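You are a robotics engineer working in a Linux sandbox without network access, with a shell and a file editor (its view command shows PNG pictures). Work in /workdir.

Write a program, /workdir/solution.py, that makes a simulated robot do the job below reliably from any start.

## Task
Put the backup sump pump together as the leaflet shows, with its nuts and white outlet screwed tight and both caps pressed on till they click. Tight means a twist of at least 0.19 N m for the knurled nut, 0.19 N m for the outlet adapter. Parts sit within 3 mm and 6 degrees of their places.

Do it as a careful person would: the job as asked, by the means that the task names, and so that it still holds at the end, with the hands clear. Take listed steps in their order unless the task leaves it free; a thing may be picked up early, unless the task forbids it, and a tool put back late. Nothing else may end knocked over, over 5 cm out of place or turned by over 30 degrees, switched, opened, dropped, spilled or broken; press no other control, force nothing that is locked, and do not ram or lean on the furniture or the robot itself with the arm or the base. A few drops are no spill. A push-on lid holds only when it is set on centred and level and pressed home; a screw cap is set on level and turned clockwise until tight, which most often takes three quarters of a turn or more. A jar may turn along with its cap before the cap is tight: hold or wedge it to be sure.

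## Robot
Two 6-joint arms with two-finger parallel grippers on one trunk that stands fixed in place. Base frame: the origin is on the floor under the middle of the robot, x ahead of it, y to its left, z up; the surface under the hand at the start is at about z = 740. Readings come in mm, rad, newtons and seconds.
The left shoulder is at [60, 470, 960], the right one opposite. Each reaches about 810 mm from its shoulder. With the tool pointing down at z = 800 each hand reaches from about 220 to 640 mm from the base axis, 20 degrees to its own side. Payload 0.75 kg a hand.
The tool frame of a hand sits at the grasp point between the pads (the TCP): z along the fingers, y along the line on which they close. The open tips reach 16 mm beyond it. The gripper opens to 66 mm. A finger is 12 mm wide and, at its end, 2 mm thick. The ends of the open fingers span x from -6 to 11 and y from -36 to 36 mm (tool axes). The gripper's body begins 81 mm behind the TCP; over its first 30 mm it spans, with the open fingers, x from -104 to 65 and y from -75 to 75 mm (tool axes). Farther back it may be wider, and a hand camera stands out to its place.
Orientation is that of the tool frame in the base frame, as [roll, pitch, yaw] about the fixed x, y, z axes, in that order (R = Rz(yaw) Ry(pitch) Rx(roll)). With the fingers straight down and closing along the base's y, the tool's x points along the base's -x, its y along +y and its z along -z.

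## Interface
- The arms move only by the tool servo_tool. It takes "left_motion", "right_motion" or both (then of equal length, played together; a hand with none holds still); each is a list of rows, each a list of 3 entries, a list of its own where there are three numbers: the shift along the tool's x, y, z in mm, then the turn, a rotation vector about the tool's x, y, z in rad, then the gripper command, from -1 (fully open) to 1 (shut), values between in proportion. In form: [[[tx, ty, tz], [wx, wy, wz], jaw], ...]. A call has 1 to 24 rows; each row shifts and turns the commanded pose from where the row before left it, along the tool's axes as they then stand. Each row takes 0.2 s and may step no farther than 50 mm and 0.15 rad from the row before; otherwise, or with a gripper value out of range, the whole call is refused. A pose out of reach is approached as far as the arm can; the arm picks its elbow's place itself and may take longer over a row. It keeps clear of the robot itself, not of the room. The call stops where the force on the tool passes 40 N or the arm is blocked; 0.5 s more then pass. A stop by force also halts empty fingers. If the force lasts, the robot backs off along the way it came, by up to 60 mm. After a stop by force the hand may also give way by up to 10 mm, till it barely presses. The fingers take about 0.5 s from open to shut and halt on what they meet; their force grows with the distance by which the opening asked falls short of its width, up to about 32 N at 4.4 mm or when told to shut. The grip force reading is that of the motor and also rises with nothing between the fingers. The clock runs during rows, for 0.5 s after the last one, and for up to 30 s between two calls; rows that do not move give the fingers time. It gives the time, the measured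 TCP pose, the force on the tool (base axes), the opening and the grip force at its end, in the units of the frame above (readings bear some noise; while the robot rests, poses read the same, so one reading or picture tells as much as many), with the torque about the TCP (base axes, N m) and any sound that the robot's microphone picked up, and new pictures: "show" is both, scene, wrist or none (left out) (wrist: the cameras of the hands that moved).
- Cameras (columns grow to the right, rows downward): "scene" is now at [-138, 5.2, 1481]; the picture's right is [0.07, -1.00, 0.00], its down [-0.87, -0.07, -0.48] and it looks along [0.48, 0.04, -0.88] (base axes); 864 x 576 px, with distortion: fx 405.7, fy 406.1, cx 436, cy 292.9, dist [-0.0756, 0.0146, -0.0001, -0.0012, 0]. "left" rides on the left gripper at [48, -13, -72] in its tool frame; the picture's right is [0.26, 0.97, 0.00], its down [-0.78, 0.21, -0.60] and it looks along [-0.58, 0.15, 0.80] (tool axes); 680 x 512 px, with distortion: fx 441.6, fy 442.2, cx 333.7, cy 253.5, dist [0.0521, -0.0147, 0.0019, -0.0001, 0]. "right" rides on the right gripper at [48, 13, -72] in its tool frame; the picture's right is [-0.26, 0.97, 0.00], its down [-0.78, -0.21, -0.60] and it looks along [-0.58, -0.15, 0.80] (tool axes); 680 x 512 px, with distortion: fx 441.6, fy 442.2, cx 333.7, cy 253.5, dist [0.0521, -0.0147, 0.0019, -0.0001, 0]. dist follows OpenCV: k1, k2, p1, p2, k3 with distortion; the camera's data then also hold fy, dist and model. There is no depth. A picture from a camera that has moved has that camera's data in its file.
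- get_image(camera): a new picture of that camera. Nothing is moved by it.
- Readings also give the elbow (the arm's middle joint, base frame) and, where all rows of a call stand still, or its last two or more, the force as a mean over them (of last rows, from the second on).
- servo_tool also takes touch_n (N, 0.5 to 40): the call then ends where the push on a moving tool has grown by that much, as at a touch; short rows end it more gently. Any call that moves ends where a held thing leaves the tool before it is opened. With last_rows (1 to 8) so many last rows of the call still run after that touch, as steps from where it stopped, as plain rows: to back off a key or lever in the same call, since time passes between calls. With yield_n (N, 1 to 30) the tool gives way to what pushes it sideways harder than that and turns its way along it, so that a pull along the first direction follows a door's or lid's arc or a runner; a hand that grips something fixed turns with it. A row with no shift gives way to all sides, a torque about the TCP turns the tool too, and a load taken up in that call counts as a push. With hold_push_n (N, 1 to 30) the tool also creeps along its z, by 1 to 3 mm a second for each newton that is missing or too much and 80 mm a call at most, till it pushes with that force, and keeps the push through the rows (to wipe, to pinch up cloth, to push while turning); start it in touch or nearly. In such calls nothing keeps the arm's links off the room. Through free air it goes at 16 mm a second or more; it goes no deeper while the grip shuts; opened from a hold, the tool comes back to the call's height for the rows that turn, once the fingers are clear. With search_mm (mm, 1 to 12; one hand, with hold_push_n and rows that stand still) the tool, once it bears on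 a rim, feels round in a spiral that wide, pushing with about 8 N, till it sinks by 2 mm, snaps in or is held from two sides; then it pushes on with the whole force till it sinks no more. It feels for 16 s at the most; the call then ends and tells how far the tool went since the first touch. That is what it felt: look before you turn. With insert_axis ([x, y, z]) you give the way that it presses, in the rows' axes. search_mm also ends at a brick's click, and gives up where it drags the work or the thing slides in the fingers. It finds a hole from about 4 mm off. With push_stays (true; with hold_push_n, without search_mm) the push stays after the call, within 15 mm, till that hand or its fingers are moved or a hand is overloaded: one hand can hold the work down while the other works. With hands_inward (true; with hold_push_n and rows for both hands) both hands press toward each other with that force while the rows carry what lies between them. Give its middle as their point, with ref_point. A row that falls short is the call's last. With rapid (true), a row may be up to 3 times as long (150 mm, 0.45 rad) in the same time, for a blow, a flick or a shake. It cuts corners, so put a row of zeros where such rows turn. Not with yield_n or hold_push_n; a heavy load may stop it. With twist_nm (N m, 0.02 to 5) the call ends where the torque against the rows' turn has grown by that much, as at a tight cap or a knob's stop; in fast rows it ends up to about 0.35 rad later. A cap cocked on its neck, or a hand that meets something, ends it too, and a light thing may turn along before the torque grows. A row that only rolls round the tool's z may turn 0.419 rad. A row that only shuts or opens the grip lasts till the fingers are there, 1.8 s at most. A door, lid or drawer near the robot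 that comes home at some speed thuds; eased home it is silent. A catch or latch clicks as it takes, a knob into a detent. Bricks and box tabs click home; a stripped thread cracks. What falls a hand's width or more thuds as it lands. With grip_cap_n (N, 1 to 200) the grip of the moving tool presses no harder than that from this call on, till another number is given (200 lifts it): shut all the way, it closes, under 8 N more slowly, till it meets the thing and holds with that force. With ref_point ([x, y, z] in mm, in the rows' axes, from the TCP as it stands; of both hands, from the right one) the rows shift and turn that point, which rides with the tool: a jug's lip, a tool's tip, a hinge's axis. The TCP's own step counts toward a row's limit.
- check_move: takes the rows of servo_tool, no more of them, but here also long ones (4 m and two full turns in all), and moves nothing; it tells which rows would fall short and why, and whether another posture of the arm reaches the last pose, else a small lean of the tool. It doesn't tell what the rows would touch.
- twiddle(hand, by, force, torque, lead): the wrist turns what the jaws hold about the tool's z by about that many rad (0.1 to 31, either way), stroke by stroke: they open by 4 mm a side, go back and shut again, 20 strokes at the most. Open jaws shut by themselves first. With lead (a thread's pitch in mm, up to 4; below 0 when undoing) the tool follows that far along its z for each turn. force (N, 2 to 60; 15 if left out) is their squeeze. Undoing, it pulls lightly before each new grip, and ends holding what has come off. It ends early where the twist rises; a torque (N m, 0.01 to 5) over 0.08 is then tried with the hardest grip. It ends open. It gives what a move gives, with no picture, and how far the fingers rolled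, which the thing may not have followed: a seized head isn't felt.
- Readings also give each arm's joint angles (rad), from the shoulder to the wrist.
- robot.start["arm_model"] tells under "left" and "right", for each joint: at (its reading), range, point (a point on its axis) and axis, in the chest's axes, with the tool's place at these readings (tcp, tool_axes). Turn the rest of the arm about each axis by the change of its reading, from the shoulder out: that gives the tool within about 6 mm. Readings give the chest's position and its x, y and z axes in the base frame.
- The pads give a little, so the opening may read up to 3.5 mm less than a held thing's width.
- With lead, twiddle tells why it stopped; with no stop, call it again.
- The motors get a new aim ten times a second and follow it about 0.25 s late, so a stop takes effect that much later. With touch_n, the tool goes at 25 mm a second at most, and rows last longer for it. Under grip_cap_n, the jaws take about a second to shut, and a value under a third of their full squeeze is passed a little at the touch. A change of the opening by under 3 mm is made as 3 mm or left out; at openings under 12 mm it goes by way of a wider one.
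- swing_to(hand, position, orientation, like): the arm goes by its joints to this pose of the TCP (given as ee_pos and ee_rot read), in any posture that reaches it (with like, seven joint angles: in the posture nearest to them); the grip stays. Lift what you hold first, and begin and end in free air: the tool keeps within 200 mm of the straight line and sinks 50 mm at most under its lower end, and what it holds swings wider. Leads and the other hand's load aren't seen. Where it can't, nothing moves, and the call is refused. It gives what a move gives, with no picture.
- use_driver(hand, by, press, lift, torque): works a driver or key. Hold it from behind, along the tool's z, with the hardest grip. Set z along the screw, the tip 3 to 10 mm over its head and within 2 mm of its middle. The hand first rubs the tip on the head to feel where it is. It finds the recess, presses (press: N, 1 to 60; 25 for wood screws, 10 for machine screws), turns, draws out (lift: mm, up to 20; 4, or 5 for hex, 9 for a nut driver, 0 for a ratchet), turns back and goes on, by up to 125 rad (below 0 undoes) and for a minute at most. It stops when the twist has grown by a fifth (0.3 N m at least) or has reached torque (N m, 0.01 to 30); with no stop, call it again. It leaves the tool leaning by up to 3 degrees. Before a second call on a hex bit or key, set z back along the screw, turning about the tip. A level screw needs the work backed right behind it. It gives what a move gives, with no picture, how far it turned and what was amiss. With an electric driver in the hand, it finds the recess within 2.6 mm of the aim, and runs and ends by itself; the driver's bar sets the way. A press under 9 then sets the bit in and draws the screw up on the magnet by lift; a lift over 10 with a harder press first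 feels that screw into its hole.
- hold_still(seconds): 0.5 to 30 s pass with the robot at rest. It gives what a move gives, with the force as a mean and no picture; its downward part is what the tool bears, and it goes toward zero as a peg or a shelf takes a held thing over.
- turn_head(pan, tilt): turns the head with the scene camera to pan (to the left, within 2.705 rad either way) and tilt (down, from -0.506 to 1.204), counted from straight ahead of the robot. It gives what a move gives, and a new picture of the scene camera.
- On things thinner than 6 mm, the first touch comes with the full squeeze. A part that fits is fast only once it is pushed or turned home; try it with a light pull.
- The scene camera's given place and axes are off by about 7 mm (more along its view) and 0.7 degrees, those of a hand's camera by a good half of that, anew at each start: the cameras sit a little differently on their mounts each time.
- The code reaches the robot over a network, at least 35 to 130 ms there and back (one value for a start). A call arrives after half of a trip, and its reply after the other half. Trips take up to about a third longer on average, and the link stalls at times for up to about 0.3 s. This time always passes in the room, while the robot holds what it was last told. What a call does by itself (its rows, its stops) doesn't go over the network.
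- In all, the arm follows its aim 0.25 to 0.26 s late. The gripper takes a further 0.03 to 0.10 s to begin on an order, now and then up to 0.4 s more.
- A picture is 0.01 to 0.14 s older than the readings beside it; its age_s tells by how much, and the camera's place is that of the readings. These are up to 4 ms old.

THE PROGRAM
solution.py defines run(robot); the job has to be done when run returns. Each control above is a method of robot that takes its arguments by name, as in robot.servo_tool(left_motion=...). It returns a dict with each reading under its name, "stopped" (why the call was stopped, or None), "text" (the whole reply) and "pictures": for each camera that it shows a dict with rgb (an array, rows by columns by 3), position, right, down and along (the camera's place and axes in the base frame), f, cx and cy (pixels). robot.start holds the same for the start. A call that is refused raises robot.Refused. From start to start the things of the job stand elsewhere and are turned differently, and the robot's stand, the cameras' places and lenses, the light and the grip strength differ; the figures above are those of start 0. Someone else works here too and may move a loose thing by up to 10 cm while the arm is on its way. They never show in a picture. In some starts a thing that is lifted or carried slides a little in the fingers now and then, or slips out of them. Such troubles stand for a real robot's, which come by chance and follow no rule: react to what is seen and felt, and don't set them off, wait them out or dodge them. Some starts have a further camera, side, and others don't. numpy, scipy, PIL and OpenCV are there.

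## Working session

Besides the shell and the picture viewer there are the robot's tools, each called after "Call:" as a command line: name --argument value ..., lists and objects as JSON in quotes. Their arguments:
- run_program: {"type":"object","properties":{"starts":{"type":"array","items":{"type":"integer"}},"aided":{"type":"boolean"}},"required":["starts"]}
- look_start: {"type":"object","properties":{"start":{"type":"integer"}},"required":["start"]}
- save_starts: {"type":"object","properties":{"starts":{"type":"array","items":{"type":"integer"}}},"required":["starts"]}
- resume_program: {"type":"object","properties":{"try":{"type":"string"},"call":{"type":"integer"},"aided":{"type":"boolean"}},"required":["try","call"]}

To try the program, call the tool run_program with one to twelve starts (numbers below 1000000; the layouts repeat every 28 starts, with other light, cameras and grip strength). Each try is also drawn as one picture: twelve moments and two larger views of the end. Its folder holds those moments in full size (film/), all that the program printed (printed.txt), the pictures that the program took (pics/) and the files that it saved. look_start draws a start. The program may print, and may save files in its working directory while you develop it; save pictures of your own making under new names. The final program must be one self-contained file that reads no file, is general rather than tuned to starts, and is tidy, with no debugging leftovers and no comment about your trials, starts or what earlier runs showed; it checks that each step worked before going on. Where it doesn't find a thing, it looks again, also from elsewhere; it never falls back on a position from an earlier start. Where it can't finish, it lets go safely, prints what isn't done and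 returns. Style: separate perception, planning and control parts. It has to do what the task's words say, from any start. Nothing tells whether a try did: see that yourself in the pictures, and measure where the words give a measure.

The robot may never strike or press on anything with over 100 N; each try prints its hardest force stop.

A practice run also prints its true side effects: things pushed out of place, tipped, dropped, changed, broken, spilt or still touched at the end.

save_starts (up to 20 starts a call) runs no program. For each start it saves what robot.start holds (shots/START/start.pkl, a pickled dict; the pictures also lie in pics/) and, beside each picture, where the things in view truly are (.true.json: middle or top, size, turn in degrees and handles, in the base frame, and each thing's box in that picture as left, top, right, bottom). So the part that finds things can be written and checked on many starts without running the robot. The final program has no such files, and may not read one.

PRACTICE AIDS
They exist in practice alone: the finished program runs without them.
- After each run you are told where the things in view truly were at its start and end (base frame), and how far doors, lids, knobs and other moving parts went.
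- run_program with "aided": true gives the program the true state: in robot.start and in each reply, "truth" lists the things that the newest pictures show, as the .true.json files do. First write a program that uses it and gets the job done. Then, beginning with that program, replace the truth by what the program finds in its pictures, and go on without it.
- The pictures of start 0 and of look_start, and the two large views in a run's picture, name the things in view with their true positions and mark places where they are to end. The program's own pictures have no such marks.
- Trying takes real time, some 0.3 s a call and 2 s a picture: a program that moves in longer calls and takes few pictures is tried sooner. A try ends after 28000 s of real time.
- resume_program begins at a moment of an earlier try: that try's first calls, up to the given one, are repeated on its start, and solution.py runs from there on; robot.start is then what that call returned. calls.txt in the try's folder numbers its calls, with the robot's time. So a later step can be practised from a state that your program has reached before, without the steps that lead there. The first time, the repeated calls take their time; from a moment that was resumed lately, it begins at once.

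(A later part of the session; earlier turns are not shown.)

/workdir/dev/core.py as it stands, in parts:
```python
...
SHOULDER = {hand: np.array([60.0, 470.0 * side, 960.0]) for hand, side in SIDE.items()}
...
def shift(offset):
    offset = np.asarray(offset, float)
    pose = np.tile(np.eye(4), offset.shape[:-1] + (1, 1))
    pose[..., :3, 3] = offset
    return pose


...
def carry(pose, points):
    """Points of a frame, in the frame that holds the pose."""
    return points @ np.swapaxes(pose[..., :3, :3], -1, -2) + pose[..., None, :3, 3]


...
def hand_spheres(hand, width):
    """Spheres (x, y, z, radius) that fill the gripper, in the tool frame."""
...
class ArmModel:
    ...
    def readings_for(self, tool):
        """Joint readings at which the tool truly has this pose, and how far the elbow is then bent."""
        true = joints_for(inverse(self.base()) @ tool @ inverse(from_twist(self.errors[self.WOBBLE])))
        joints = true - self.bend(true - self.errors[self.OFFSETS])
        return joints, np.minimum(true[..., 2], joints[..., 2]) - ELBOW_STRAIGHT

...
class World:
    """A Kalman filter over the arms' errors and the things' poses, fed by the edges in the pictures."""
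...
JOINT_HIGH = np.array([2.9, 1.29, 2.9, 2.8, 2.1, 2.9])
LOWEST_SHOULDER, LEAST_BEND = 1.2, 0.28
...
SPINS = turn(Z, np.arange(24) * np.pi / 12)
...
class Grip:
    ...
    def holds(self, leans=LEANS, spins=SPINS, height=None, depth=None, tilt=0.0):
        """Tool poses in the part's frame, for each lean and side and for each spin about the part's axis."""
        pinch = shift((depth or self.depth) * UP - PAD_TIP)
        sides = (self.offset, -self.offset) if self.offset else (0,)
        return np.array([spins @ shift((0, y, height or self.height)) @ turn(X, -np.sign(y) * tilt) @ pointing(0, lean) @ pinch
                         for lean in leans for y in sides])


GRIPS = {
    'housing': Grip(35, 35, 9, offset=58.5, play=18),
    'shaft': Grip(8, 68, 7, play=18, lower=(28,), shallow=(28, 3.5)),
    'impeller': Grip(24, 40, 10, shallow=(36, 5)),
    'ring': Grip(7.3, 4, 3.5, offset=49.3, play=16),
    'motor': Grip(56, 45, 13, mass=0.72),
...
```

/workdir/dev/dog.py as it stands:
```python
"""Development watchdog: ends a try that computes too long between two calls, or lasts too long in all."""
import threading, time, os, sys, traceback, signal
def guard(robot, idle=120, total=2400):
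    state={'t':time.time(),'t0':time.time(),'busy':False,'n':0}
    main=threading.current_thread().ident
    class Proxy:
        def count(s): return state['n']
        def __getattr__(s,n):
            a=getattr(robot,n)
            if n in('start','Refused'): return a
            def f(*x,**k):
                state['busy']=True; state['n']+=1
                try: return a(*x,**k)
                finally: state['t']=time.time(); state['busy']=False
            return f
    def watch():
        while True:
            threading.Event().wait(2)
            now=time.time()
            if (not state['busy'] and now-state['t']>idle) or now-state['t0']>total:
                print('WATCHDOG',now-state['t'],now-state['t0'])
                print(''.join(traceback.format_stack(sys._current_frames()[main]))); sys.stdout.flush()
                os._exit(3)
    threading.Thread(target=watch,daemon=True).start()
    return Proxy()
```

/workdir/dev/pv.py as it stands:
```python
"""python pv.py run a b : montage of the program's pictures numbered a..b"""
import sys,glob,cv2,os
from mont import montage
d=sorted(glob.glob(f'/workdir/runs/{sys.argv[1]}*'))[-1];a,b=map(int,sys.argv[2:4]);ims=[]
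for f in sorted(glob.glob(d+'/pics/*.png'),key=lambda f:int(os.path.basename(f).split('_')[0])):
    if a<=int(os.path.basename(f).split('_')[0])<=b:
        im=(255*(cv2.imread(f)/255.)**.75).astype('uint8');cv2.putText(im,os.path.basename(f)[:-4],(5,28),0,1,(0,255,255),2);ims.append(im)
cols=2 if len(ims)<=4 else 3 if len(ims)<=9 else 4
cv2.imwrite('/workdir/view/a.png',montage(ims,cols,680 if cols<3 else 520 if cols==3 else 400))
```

```bash
cd /workdir/dev; cp final_e.py ../solution.py; W=170 ./lg 064_start55 | grep -v '? ' | grep -v '^ *[0-9.]* *\(stroke\|settle\)' | head -150
```

```text
 323.9 leg nut left goal 0.97 goal [ 0. inf] lean 19.0
 323.9 leg nut left goal 3.3 goal [ 0. inf] lean 34.0
 323.9 leg nut left goal 0.3 goal [ 0. inf] lean 0.0
 323.9 [real 301] ===== nut
 323.9 leg nut left bench 19.63 goal [ 0. inf] lean 125.0
 336.8   REGAINED nut
 336.8     pic 1 left seen adapter housing | miss
 339.0   REGAINED nut
 339.0     pic 2 left seen housing | miss adapter1
 341.3     pic 3 left seen nut | miss adapter2
 342.5   shut nut 23.8 33.0
 344.3     pic 4 left seen nut adapter float housing riser | miss
 344.3   in hand [-0.9  0.6  0.3  0.7  0.4 -0.5]
 354.8     pic 5 left seen | miss nut1
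 360.1     pic 6 left seen | miss nut1
 360.1 SETBACK the nut is not seen where it should be
 362.2 search ['nut'] left 50.12 [317.7 496.8 945.6]
 370.8     pic 7 left seen poppet nut motor adapter housing | miss
 379.0     pic 8 left seen nut | miss
 379.0   inspected nut (array([273.4, 302.1, 751.9]), 90.27041978300457, -93.18077699607659)
 379.0 search [] left 17.14 [ 432.2  431.5 1039.5]
 387.1     pic 9 left seen nut poppet stop nut adapter motor bumper rack housing riser | miss
 387.1 [real 372] ===== nut
 387.1 leg nut left bench 9.19 goal [ 0. inf] lean 55.0
 398.1     pic 10 left seen nut | miss
 399.9     pic 11 left seen nut | miss
 401.7     pic 12 left seen nut | miss
 402.8   shut nut 23.8 33.1
 404.6     pic 13 left seen nut | miss
 404.6   in hand [ 0.8  0.3 -1.8  0.3 -0.1 -0.2]
 414.9     pic 14 left seen nut | miss
 418.8     pic 15 left seen | miss nut1
 418.8 SETBACK the nut is not seen where it should be
 420.9 search ['nut'] left 69.47 [219.2 508.1 976. ]
 433.7     pic 16 left seen poppet stop rod nut nut adapter motor float rack housing riser | miss
 449.8     pic 17 left seen nut | miss
 449.8   inspected nut (array([329.8, 334.8, 748.1]), 0.032018345628688015, 78.39697103348267)
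 449.8 search [] left 23.17 [ 411.6  530.2 1039.5]
 461.1     pic 18 left seen nut poppet stop nut adapter motor nut bumper housing riser | miss
 461.1 [real 436] ===== nut
 461.1 leg nut left goal 0.58 goal [ 0. inf] lean 0.0
 468.6     pic 19 left seen motor housing nut | miss
 470.6     pic 20 left seen housing nut | miss
 472.2     pic 21 left seen housing nut | miss
 473.9   shut nut 23.2 32.6
 475.7     pic 22 left seen housing nut | miss
 475.7   in hand [-1.1  0.   0.4 -0.1  2.5  0.2]
 484.9     pic 23 left seen nut motor housing nut | miss
 486.6     pic 24 left seen nut motor housing nut | miss
 486.6   at [-0.2  0.2 24.6] tilt 0.05 [0. 0.]
 488.2     pic 25 left seen nut motor housing nut | miss
 488.2   at [-0.6  0.3 15.4] tilt 0.11 [0. 0.]
 490.0     pic 26 left seen motor housing nut | miss
 490.0   lowered [0.2 0.4 5. ] tilt 1.32 [1.9, -0.7, 6.7]
 490.0    TRUE pump housing in housing [0. 0. 0.] foot [740.0, 824.0] tilt 0 yaw -88.0
 490.0    TRUE knurled nut in housing [-0.8 63.3 78. ] foot [818.0, 835.0] tilt 0 yaw -108.0
 492.8     pic 27 left seen nut motor housing nut | miss
 492.8   rests [0. 0. 6.] tilt 0.07
 492.8    TRUE pump housing in housing [0. 0. 0.] foot [740.0, 824.0] tilt 0 yaw -88.0
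 492.8    TRUE knurled nut in housing [-0.8 63.3 78. ] foot [818.0, 835.0] tilt 0 yaw -108.0
 501.6     pic 28 left seen nut motor housing nut | miss
 503.8     pic 29 left seen motor housing nut | miss
 523.2     pic 30 left seen motor housing nut | miss
 523.2    TRUE pump motor in housing [-0.7 -1.  52. ] foot [792.0, 865.0] tilt 0 yaw -88.0
 523.2    TRUE knurled nut in housing [-0.8 63.3 76. ] foot [816.0, 833.0] tilt 0 yaw 55.0
 543.2     pic 31 left seen motor housing nut | miss
 543.2    TRUE pump motor in housing [-0.7 -1.  52. ] foot [792.0, 865.0] tilt 0 yaw -88.0
 543.2    TRUE knurled nut in housing [-0.8 63.3 75. ] foot [815.0, 832.0] tilt 0 yaw -143.0
 562.8     pic 32 left seen motor housing nut | miss
 562.8    TRUE pump motor in housing [-0.7 -1.  52. ] foot [792.0, 865.0] tilt 0 yaw -88.0
 562.8    TRUE knurled nut in housing [-0.8 63.3 73. ] foot [813.0, 830.0] tilt 0 yaw 18.0
 592.6     pic 33 left seen motor housing nut | miss
 592.6    TRUE pump motor in housing [-0.7 -0.8 52. ] foot [792.0, 866.0] tilt 0 yaw -88.0
 592.6    TRUE knurled nut in housing [ 0.3 63.4 72. ] foot [812.0, 829.0] tilt 0 yaw -126.0
 594.2 [real 691] == done nut
 605.7 [real 699] == end
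```

Call:
run_program --starts '[1043,1046,1047,1048,1049,1050]'

```text
start 1043: the program ran to its end; ended at 1522 s after 628 calls; force stops 0; side effects: none; picture: runs/065_start1043/film.png
truly, at the start (base frame, mm): pump housing middle [526.0, 66.0, 782.0], turned -91.0 degrees; impeller shaft middle [640.0, -145.0, 782.0], turned -90.0 degrees; impeller middle [410.0, 509.0, 766.0], turned 47.0 degrees; seal ring middle [396.0, 370.0, 749.0], turned -94.0 degrees; pump motor middle [660.0, 439.0, 776.0], turned 111.0 degrees; check poppet middle [534.0, -110.0, 759.0], turned -96.0 degrees; riser pipe middle [548.0, -291.0, 780.0], turned 175.0 degrees; float rod middle [640.0, -265.0, 811.0], turned -90.0 degrees; float bumper middle [694.0, -305.0, 747.0], turned -161.0 degrees; float middle [535.0, -406.0, 765.0], turned 79.0 degrees; knurled nut middle [371.0, 44.0, 748.0], turned -166.0 degrees; knurled nut middle [628.0, 298.0, 748.0], turned 102.0 degrees; knurled nut middle [580.0, -144.0, 748.0], turned -165.0 degrees; terminal cap middle [527.0, 471.0, 750.0], turned -76.0 degrees; outlet adapter middle [425.0, -308.0, 763.0], turned 72.0 degrees; float stop middle [402.0, -129.0, 749.0], turned -147.0 degrees
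truly, at the end (base frame, mm): pump housing middle [428.0, 143.0, 782.0], turned -87.0 degrees; seal ring middle [427.0, 151.0, 789.0], turned -175.0 degrees; pump motor middle [438.0, 150.0, 828.0], turned -86.0 degrees; riser pipe middle [435.0, 32.0, 855.0], turned 156.0 degrees; float rod middle [421.0, 265.0, 815.0], turned -26.0 degrees; float middle [421.0, 266.0, 809.0], turned 159.0 degrees; knurled nut middle [393.0, 203.0, 820.0], turned 160.0 degrees; knurled nut middle [492.0, 153.0, 820.0], turned 39.0 degrees; knurled nut middle [399.0, 92.0, 820.0], turned -87.0 degrees; terminal cap middle [428.0, 149.0, 864.0], turned -110.0 degrees; outlet adapter middle [435.0, 32.0, 814.0], turned 8.0 degrees; float stop middle [421.0, 265.0, 882.0], turned -59.0 degrees; utility light switch middle [600.0, -596.0, 1204.0], turned to 50.0 degrees (shut 0.0, open 50.0)
truly, parts that move: utility light switch turns from 0 (shut) to 50 (open) degrees: 50 at the start, 50 to 50 on the way, 50 at the end
The nut withstands 0.33 N m.
The nut withstands 0.30 N m.
The nut withstands 0.35 N m.
The nut withstands 0.30 N m.
The nut withstands 0.30 N m.
The nut withstands 0.31 N m.
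The adapter withstands 0.39 N m.
The pump is together; 2 clicks were heard.

start 1046: the program ran to its end; ended at 1896 s after 776 calls; force stops 1, the hardest at 40 N; side effects: none; picture: runs/065_start1046/film.png
truly, at the start (base frame, mm): pump housing middle [579.0, 50.0, 782.0], turned -85.0 degrees; impeller shaft middle [640.0, -145.0, 782.0], turned -90.0 degrees; impeller middle [538.0, 575.0, 766.0], turned -128.0 degrees; seal ring middle [425.0, 335.0, 755.0], turned -90.0 degrees; pump motor middle [585.0, 333.0, 776.0], turned 68.0 degrees; check poppet middle [565.0, -376.0, 759.0], turned 73.0 degrees; riser pipe middle [416.0, -53.0, 780.0], turned 24.0 degrees; float rod middle [640.0, -265.0, 811.0], turned -90.0 degrees; float bumper middle [444.0, 176.0, 747.0], turned 111.0 degrees; float middle [500.0, -152.0, 765.0], turned 83.0 degrees; knurled nut middle [450.0, 255.0, 748.0], turned -4.0 degrees; knurled nut middle [389.0, 207.0, 748.0], turned -58.0 degrees; knurled nut middle [440.0, 25.0, 748.0], turned -71.0 degrees; terminal cap middle [781.0, 443.0, 750.0], turned 144.0 degrees; outlet adapter middle [382.0, -238.0, 763.0], turned -30.0 degrees; float stop middle [582.0, -133.0, 749.0], turned -27.0 degrees
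truly, at the end (base frame, mm): pump housing middle [405.0, 89.0, 782.0], turned -72.0 degrees; impeller shaft middle [402.0, 94.0, 784.0], turned -58.0 degrees; impeller middle [402.0, 94.0, 792.0], turned 165.0 degrees; seal ring middle [402.0, 94.0, 790.0], turned -112.0 degrees; pump motor middle [413.0, 100.0, 829.0], turned -59.0 degrees; check poppet middle [438.0, -18.0, 795.0], turned 149.0 degrees; riser pipe middle [439.0, -18.0, 855.0], turned 94.0 degrees; float rod middle [367.0, 205.0, 815.0], turned -80.0 degrees; float bumper middle [367.0, 205.0, 777.0], turned 120.0 degrees; float middle [367.0, 205.0, 809.0], turned 177.0 degrees; knurled nut middle [464.0, 114.0, 820.0], turned 134.0 degrees; knurled nut middle [389.0, 32.0, 823.0], turned -52.0 degrees; knurled nut middle [355.0, 137.0, 822.0], turned -40.0 degrees; terminal cap middle [405.0, 95.0, 865.0], turned 44.0 degrees; outlet adapter middle [439.0, -18.0, 814.0], turned -116.0 degrees; float stop middle [367.0, 205.0, 882.0], turned -42.0 degrees
Setback: the fingers did not get the housing.
Setback: the motor is not seen where it should be.
Setback: the motor is not seen where it should be.
Setback: the fingers lost the nut while turning it.
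Setback: the fingers lost the nut while turning it.
The nut withstands 0.35 N m.
The nut withstands 0.25 N m.
The nut withstands 0.31 N m.
The nut withstands 0.29 N m.
The nut withstands 0.26 N m.
The nut withstands 0.46 N m.
The adapter withstands 0.38 N m.
The pump is together; 2 clicks were heard.

start 1047: the program ran to its end; ended at 1998 s after 572 calls; force stops 0; side effects: none; picture: runs/065_start1047/film.png
truly, at the start (base frame, mm): pump housing middle [508.0, 142.0, 782.0], turned -108.0 degrees; impeller shaft middle [590.0, -95.0, 782.0], turned -90.0 degrees; impeller middle [602.0, 623.0, 766.0], turned 148.0 degrees; seal ring middle [380.0, 367.0, 755.0], turned -89.0 degrees; pump motor middle [557.0, 418.0, 776.0], turned 98.0 degrees; check poppet middle [442.0, -333.0, 759.0], turned 162.0 degrees; riser pipe middle [406.0, -89.0, 780.0], turned -61.0 degrees; float rod middle [590.0, -215.0, 811.0], turned -90.0 degrees; float bumper middle [658.0, -172.0, 747.0], turned 99.0 degrees; float middle [437.0, -218.0, 765.0], turned 79.0 degrees; knurled nut middle [298.0, 227.0, 748.0], turned 162.0 degrees; knurled nut middle [345.0, 181.0, 748.0], turned -72.0 degrees; knurled nut middle [358.0, 32.0, 748.0], turned 63.0 degrees; terminal cap middle [385.0, 547.0, 750.0], turned -145.0 degrees; outlet adapter middle [729.0, -223.0, 763.0], turned 13.0 degrees; float stop middle [590.0, -287.0, 749.0], turned -100.0 degrees
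truly, at the end (base frame, mm): pump housing middle [482.0, 160.0, 782.0], turned -106.0 degrees; impeller shaft middle [484.0, 166.0, 784.0], turned 63.0 degrees; seal ring middle [484.0, 165.0, 789.0], turned -89.0 degrees; pump motor middle [493.0, 164.0, 828.0], turned -106.0 degrees; check poppet middle [451.0, 53.0, 795.0], turned -79.0 degrees; riser pipe middle [406.0, -89.0, 780.0], turned -61.0 degrees; float rod middle [590.0, -215.0, 811.0], turned -90.0 degrees; float bumper middle [658.0, -172.0, 747.0], turned 99.0 degrees; float middle [437.0, -218.0, 765.0], turned 79.0 degrees; knurled nut middle [438.0, 121.0, 820.0], turned 103.0 degrees; knurled nut middle [469.0, 228.0, 820.0], turned -74.0 degrees; knurled nut middle [545.0, 148.0, 820.0], turned 42.0 degrees; terminal cap middle [385.0, 547.0, 750.0], turned -145.0 degrees; outlet adapter middle [814.0, -190.0, 763.0], turned 12.0 degrees; float stop middle [590.0, -287.0, 749.0], turned -100.0 degrees; utility light switch middle [550.0, -546.0, 1204.0], turned to 50.0 degrees (shut 0.0, open 50.0)
truly, parts that move: utility light switch turns from 0 (shut) to 50 (open) degrees: 50 at the start, 50 to 50 on the way, 50 at the end
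The nut withstands 0.32 N m.
The nut withstands 0.30 N m.
The nut withstands 0.40 N m.
The nut withstands 0.37 N m.
The nut withstands 0.37 N m.
The nut withstands 0.37 N m.
Setback: the adapter is not seen where it should be.
Setback: no way is found to bring the adapter to its place.
Setback: no way is found to bring the adapter to its place.
Setback: no way is found to bring the adapter to its place.
Setback: no way is found to bring the adapter to its place.
Setback: no way is found to bring the adapter to its place.
Setback: no way is found to bring the adapter to its place.
Stopped: no way is found to bring the adapter to its place. Not done: fit the adapter, fasten the adapter, fit the riser, fit the rod, fit the bumper, fit the float, fit the cap, fit the stop.

start 1048: the program ran to its end; ended at 1762 s after 681 calls; force stops 1, the hardest at 40 N; side effects: none; picture: runs/065_start1048/film.png
truly, at the start (base frame, mm): pump housing middle [572.0, 15.0, 782.0], turned 92.0 degrees; impeller shaft middle [590.0, -195.0, 782.0], turned -90.0 degrees; impeller middle [363.0, 434.0, 766.0], turned 24.0 degrees; seal ring middle [353.0, 216.0, 750.0], turned -86.0 degrees; pump motor middle [579.0, 247.0, 776.0], turned -172.0 degrees; check poppet middle [319.0, -273.0, 759.0], turned 4.0 degrees; riser pipe middle [467.0, -272.0, 780.0], turned 178.0 degrees; float rod middle [590.0, -315.0, 811.0], turned -90.0 degrees; float bumper middle [669.0, -283.0, 747.0], turned -74.0 degrees; float middle [433.0, -84.0, 765.0], turned 20.0 degrees; knurled nut middle [410.0, -245.0, 748.0], turned 64.0 degrees; knurled nut middle [458.0, -166.0, 748.0], turned 112.0 degrees; knurled nut middle [400.0, 124.0, 748.0], turned -126.0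 degrees; terminal cap middle [717.0, 315.0, 750.0], turned -94.0 degrees; outlet adapter middle [497.0, -348.0, 763.0], turned 59.0 degrees; float stop middle [447.0, 76.0, 749.0], turned 121.0 degrees
truly, at the end (base frame, mm): pump housing middle [408.0, 27.0, 782.0], turned 83.0 degrees; pump motor middle [398.0, 21.0, 828.0], turned 83.0 degrees; riser pipe middle [422.0, 138.0, 855.0], turned -32.0 degrees; float rod middle [393.0, -94.0, 816.0], turned -75.0 degrees; float middle [393.0, -94.0, 809.0], turned 29.0 degrees; knurled nut middle [432.0, -38.0, 820.0], turned 6.0 degrees; knurled nut middle [344.0, 29.0, 820.0], turned 56.0 degrees; knurled nut middle [446.0, 72.0, 820.0], turned 164.0 degrees; terminal cap middle [408.0, 20.0, 864.0], turned -99.0 degrees; outlet adapter middle [422.0, 138.0, 814.0], turned 148.0 degrees; float stop middle [393.0, -93.0, 883.0], turned 59.0 degrees; utility light switch middle [550.0, -645.0, 1204.0], turned to 50.0 degrees (shut 0.0, open 50.0)
truly, parts that move: utility light switch turns from 0 (shut) to 50 (open) degrees: 50 at the start, 50 to 50 on the way, 50 at the end
Setback: the float is not seen where it should be.
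The nut withstands 0.34 N m.
The nut withstands 0.35 N m.
The nut withstands 0.41 N m.
The nut withstands 0.33 N m.
The nut withstands 0.39 N m.
The nut withstands 0.41 N m.
The adapter withstands 0.35 N m.
The pump is together; 2 clicks were heard.

start 1049: the program ran to its end; ended at 1643 s after 646 calls; force stops 1, the hardest at 40 N; side effects: none; picture: runs/065_start1049/film.png
truly, at the start (base frame, mm): pump housing middle [525.0, 15.0, 782.0], turned -63.0 degrees; impeller shaft middle [590.0, -195.0, 782.0], turned -90.0 degrees; impeller middle [332.0, 435.0, 766.0], turned 168.0 degrees; seal ring middle [375.0, 285.0, 755.0], turned -90.0 degrees; pump motor middle [536.0, 282.0, 776.0], turned -74.0 degrees; check poppet middle [677.0, -318.0, 759.0], turned 100.0 degrees; riser pipe middle [479.0, -353.0, 780.0], turned -154.0 degrees; float rod middle [590.0, -315.0, 811.0], turned -90.0 degrees; float bumper middle [345.0, -226.0, 747.0], turned -35.0 degrees; float middle [617.0, -417.0, 765.0], turned -120.0 degrees; knurled nut middle [343.0, -133.0, 748.0], turned -108.0 degrees; knurled nut middle [359.0, 188.0, 748.0], turned 21.0 degrees; knurled nut middle [292.0, 124.0, 748.0], turned 62.0 degrees; terminal cap middle [604.0, 482.0, 750.0], turned 11.0 degrees; outlet adapter middle [337.0, -18.0, 763.0], turned 30.0 degrees; float stop middle [406.0, -276.0, 749.0], turned -80.0 degrees
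truly, at the end (base frame, mm): pump housing middle [382.0, 21.0, 782.0], turned -47.0 degrees; pump motor middle [384.0, 33.0, 828.0], turned -47.0 degrees; riser pipe middle [458.0, -61.0, 855.0], turned -65.0 degrees; float rod middle [298.0, 110.0, 815.0], turned 65.0 degrees; float middle [298.0, 110.0, 809.0], turned 18.0 degrees; knurled nut middle [392.0, -37.0, 820.0], turned 163.0 degrees; knurled nut middle [316.0, 44.0, 820.0], turned 12.0 degrees; knurled nut middle [424.0, 69.0, 820.0], turned 84.0 degrees; terminal cap middle [377.0, 26.0, 864.0], turned -67.0 degrees; outlet adapter middle [458.0, -61.0, 814.0], turned 78.0 degrees; float stop middle [298.0, 110.0, 882.0], turned 44.0 degrees; utility light switch middle [550.0, -646.0, 1204.0], turned to 50.0 degrees (shut 0.0, open 50.0)
truly, parts that move: utility light switch turns from 0 (shut) to 50 (open) degrees: 50 at the start, 50 to 50 on the way, 50 at the end
Setback: the nut is not in the hand.
The nut withstands 0.31 N m.
The nut withstands 0.29 N m.
The nut withstands 0.30 N m.
The nut withstands 0.39 N m.
The nut withstands 0.38 N m.
The nut withstands 0.40 N m.
The adapter withstands 0.42 N m.
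The pump is together; 2 clicks were heard.

start 1050: the program ran to its end; ended at 1716 s after 658 calls; force stops 0; side effects: none; picture: runs/065_start1050/film.png
truly, at the start (base frame, mm): pump housing middle [523.0, 22.0, 782.0], turned -89.0 degrees; impeller shaft middle [590.0, -195.0, 782.0], turned -90.0 degrees; impeller middle [341.0, 457.0, 766.0], turned 100.0 degrees; seal ring middle [375.0, 285.0, 755.0], turned -90.0 degrees; pump motor middle [553.0, 249.0, 776.0], turned -2.0 degrees; check poppet middle [642.0, -71.0, 759.0], turned -102.0 degrees; riser pipe middle [709.0, -248.0, 780.0], turned 135.0 degrees; float rod middle [590.0, -315.0, 811.0], turned -90.0 degrees; float bumper middle [308.0, 100.0, 747.0], turned 4.0 degrees; float middle [661.0, -355.0, 765.0], turned -168.0 degrees; knurled nut middle [332.0, -34.0, 748.0], turned 121.0 degrees; knurled nut middle [526.0, -270.0, 748.0], turned 148.0 degrees; knurled nut middle [311.0, -135.0, 748.0], turned -83.0 degrees; terminal cap middle [625.0, 437.0, 750.0], turned -139.0 degrees; outlet adapter middle [441.0, -287.0, 763.0], turned 40.0 degrees; float stop middle [515.0, -191.0, 749.0], turned 116.0 degrees
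truly, at the end (base frame, mm): pump housing middle [422.0, 74.0, 782.0], turned -79.0 degrees; pump motor middle [430.0, 82.0, 828.0], turned -79.0 degrees; riser pipe middle [444.0, -36.0, 855.0], turned -151.0 degrees; float rod middle [398.0, 193.0, 815.0], turned 58.0 degrees; float middle [398.0, 193.0, 809.0], turned -54.0 degrees; knurled nut middle [484.0, 92.0, 820.0], turned 129.0 degrees; knurled nut middle [400.0, 19.0, 820.0], turned -159.0 degrees; knurled nut middle [378.0, 128.0, 820.0], turned 15.0 degrees; terminal cap middle [420.0, 80.0, 864.0], turned 165.0 degrees; outlet adapter middle [444.0, -36.0, 814.0], turned 5.0 degrees; float stop middle [398.0, 193.0, 882.0], turned 166.0 degrees
Setback: the impeller is not seen where it should be.
Setback: the right arm was stopped on its way.
The nut withstands 0.33 N m.
The nut withstands 0.32 N m.
The nut withstands 0.38 N m.
The nut withstands 0.33 N m.
The nut withstands 0.38 N m.
The nut withstands 0.34 N m.
The adapter withstands 0.38 N m.
The pump is together; 2 clicks were heard.
```

```bash
cd /workdir/dev; sed -n 105,188p src/10_geometry.py; ls ../runs/065_start1046/pics | grep png | sort -n | tr '\n' ' ' | cut -c1-2600
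```

```text
def pointing(yaw, lean):
    """Tool turned fingers down, closing level, with the fingers leaning towards the bearing yaw."""
    return turn(Z, yaw) @ turn(Y, np.pi - np.asarray(lean))


def link_frames(joints):
    """Frames of the six joints and of the tool, seen from the shoulder."""
    frames, pose = [], np.eye(4)
    for i, (axis, origin) in enumerate(zip(JOINT_AXES, JOINT_ORIGINS)):
        pose = pose @ shift(origin) @ turn(axis, joints[..., i])
        frames.append(pose)
    return frames + [pose @ lift(HAND_LENGTH - JOINT_ORIGINS[5][2])]


def joints_for(pose):
    """Joint angles, elbow up, for tool poses seen from the shoulder; the elbow is straight if out of reach."""
    wrist = spot(pose, (0, 0, -HAND_LENGTH))
    cosine = (norm(wrist) ** 2 - UPPER_ARM ** 2 - FOREARM ** 2) / (2 * UPPER_ARM * FOREARM)
    bend = np.arccos(np.clip(cosine, -1, 1))
    waist, elbow = bearing(wrist), bend + ELBOW_STRAIGHT
    shoulder = (np.arctan2(norm(wrist[..., :2]), wrist[..., 2]) - ELBOW_STRAIGHT
                - np.arctan2(FOREARM * np.sin(bend), UPPER_ARM + FOREARM * np.cos(bend)))
    rest = turn(Y, -shoulder - elbow) @ turn(Z, -waist) @ pose
    return np.stack([waist, shoulder, elbow, bearing(rest[..., :3, 2]), tilt_of(rest),
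                     np.arctan2(rest[..., 2, 1], -rest[..., 2, 0])], -1)


def tip_motion(joints):
    """How the fingertips shift and turn for a turn of each joint."""
    frames = link_frames(joints)
    tip = spot(frames[6], PAD_TIP)
    return np.array([np.r_[np.cross(frame[:3, axis], tip - frame[:3, 3]), frame[:3, axis]]
                     for frame, axis in zip(frames, JOINT_AXES)]).T


def gravity_torques(joints, masses=LINK_MASSES):
    """Torque in N m that masses (link, kg, centre), by default the arm's own, put on each joint."""
    frames = link_frames(joints)
    torques = np.zeros(np.shape(joints))
    for link, mass, centre in masses:
        for i in range(link + 1):
            lever, axis = spot(frames[link], centre) - frames[i][..., :3, 3], frames[i][..., :3, JOINT_AXES[i]]
            torques[..., i] += (axis[..., 1] * lever[..., 0] - axis[..., 0] * lever[..., 1]) * mass * 9.81e-3
    return torques


def load_torques(joints, mass):
    return gravity_torques(joints, [(5, mass, (0, 0, HAND_LENGTH - JOINT_ORIGINS[5][2]))])


def shoulder_torque(joints, mass):
    return (gravity_torques(joints) + load_torques(joints, mass))[..., 1]


def finger_corners(length):
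    """Corners (x, distance outside the opening) of a finger's section at a length from its tip."""
    back, front = -1.8 - 0.354 * length, 8 + 0.204 * length
    inner, outer = 0.097 * length, 2.3 + 0.424 * length
    return np.array([(back, inner), (front, inner), (front, outer), (back, outer)])


def finger_point(side, corner, length, width):
    x, outside = finger_corners(length)[corner]
    return np.array([x, side * (width / 2 + outside), FINGERTIP - length])


def hand_spheres(hand, width):
    """Spheres (x, y, z, radius) that fill the gripper, in the tool frame."""
    spheres = [(x, y, -97, 18) for x in (-8, 8) for y in np.linspace(-63, 63, 6)]
    spheres += [(55, -13 * SIDE[hand], -88, 15), (-82, 0, -125, 30), (-45, 0, -125, 22), (0, 0, -130, 33),
                (0, 0, -165, 33), (0, 0, -200, 38)]
    for side in (-1, 1):
        spheres += [(x, side * (width / 2 + 21), -64, 15) for x in (-18, 0, 18)]
        for length in (1.5, 5, 9.5, 15, 22, 30, 40, 52, 66):
            (back, inner), _, (front, outer), _ = finger_corners(length)
            radius = (outer - inner) / 2
            spheres += [(x, side * (width / 2 + inner + radius), FINGERTIP - length, radius)
                        for x in np.linspace(back + 0.8 * radius, front - 0.8 * radius, 3)]
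    return np.array(spheres)


def corner_distance(a, b):
    """Signed distance from the region where both a and b are negative."""
    return np.hypot(np.maximum(a, 0), np.maximum(b, 0)) + np.minimum(np.maximum(a, b), 0)
000_left.png 000_right.png 000_scene.png 000_side.png 011_left.png 012_left.png 014_left.png 016_left.png 020_left.png 026_right.png 027_right.png 029_right.png 031_right.png 035_right.png 041_left.png 044_left.png 050_right.png 053_right.png 054_right.png 055_right.png 057_right.png 059_right.png 062_right.png 068_left.png 070_left.png 071_left.png 076_left.png 077_left.png 081_left.png 082_left.png 083_left.png 085_left.png 087_left.png 088_left.png 092_left.png 094_left.png 095_left.png 096_left.png 099_left.png 100_left.png 103_left.png 106_left.png 107_left.png 108_left.png 112_left.png 119_left.png 120_left.png 123_left.png 124_left.png 125_left.png 130_left.png 135_left.png 141_left.png 146_left.png 152_right.png 153_right.png 155_right.png 163_right.png 171_left.png 172_left.png 173_left.png 178_left.png 184_right.png 185_right.png 186_right.png 188_right.png 189_right.png 190_right.png 191_right.png 196_right.png 197_right.png 199_right.png 204_left.png 205_left.png 206_left.png 209_left.png 211_left.png 212_left.png 213_left.png 217_left.png 218_left.png 222_left.png 224_left.png 226_left.png 227_left.png 228_left.png 231_left.png 232_left.png 233_left.png 234_left.png 237_left.png 239_left.png 241_left.png 244_left.png 247_left.png 249_left.png 252_left.png 253_left.png 254_left.png 256_left.png 261_left.png 266_right.png 267_right.png 273_left.png 274_left.png 275_left.png 276_left.png 277_left.png 280_left.png 282_left.png 283_left.png 284_left.png 286_left.png 287_left.png 288_left.png 289_left.png 290_left.png 292_left.png 295_left.png 296_left.png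 304_left.png 313_left.png 321_left.png 330_left.png 355_left.png 359_left.png 360_left.png 362_left.png 364_left.png 366_left.png 367_left.png 368_left.png 370_left.png 372_left.png 373_left.png 375_left.png 381_left.png 383_left.png 387_left.png 389_left.png 391_left.png 393_left.png 396_left.png 398_left.png 400_left.png 402_left.png 404_left.png 406_left.png 408_left.png 410_left.png 412_left.png 414_left.png 422_right.png 426_left.png 427_left.png 429_left.png 432_left.png 434_left.png 439_left.png 440_left.png 441_left.png 444_left.png 446_left.png 448_left.png 450_left.png 457_left.png 459_left.png 461_left.png 463_left.png 466_left.png 468_left.png 469_left.png 470_left.png 472_left.png 474_left.png 475_left.png 476_left.png 478_left.png 481_left.png 482_left.png 483_left.png 491_left.png 499_left.png 503_left.png 506_left.png 508_left.png 510_left.png 514_left.png 516_left.png 518_left.png 520_left.png 522_left.png 523_left.png 530_left.png 532_left.png 533_left.png 543_left.png 550_left
```

View /workdir/runs/065_start1046/film.png

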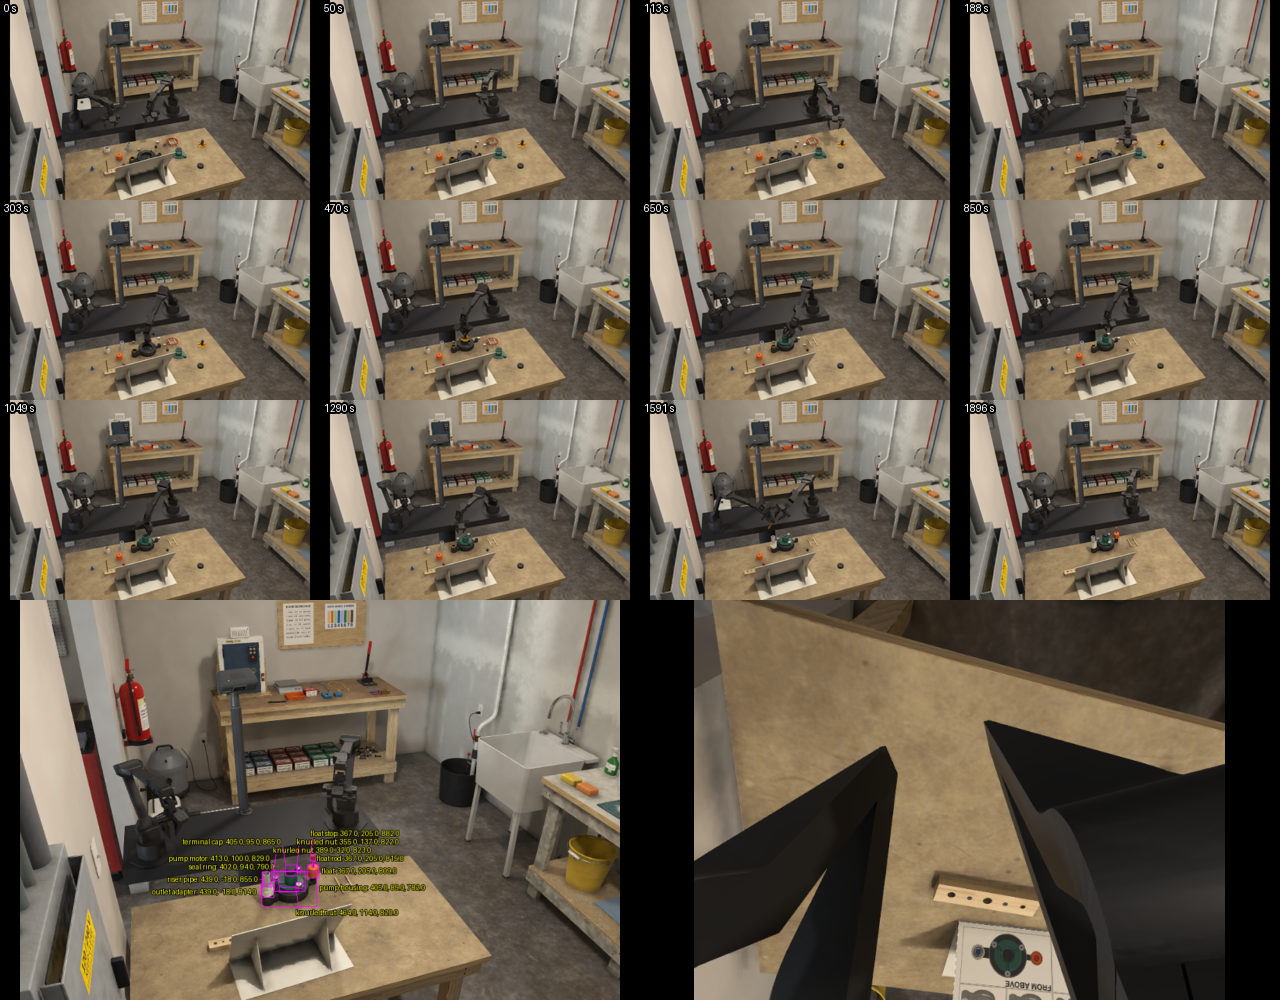

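```bash
cd /workdir/dev; python pv.py 065_start1046 231 277; grep -n "HAND_LENGTH\b.*=\|UPPER_ARM.*=\|JOINT_ORIGINS =" src/10_geometry.py | head; cat > t66.py <<'EOF'
from core import *
W=World(['housing']);a=W.arms['right']
for lean in (54,60,66,72,78):
    for d in range(700,900,2):
        T=shift(SHOULDER['right']*(1,1,0)+(d,0,740))@GRIPS['adapter'].holds(np.radians([lean]),SPINS[:1])[0,0]
        q,b=a.readings_for(T)
        if b<LEAST_BEND or q[1]>JOINT_HIGH[1]: print(lean,d,np.degrees(q).round(),b.round(2),'low',(carry(T,hand_spheres('right',63)[:,:3])[:,2]-hand_spheres('right',63)[:,3]).min().round());break
EOF
python t66.py
```

```text
13:JOINT_ORIGINS = ((0, 0, 0), (0, 0, 0), (60, 0, 300), (0, 0, 200), (0, 0, 100), (0, 0, 105))
14:UPPER_ARM, FOREARM, HAND_LENGTH = np.hypot(60, 300), 300.0, 200.0
54 760 [ 0. 75. 31.  0. 21.  0.] 0.34 low 768.0
60 766 [ 0. 75. 35.  0. 11.  0.] 0.41 low 764.0
66 768 [ 0. 74. 39.  0.  0.  0.] 0.49 low 753.0
72 766 [  0.  74.  44. 180.  10. 180.] 0.57 low 742.0
78 760 [  0.  74.  48. 180.  20. 180.] 0.64 low 731.0
```

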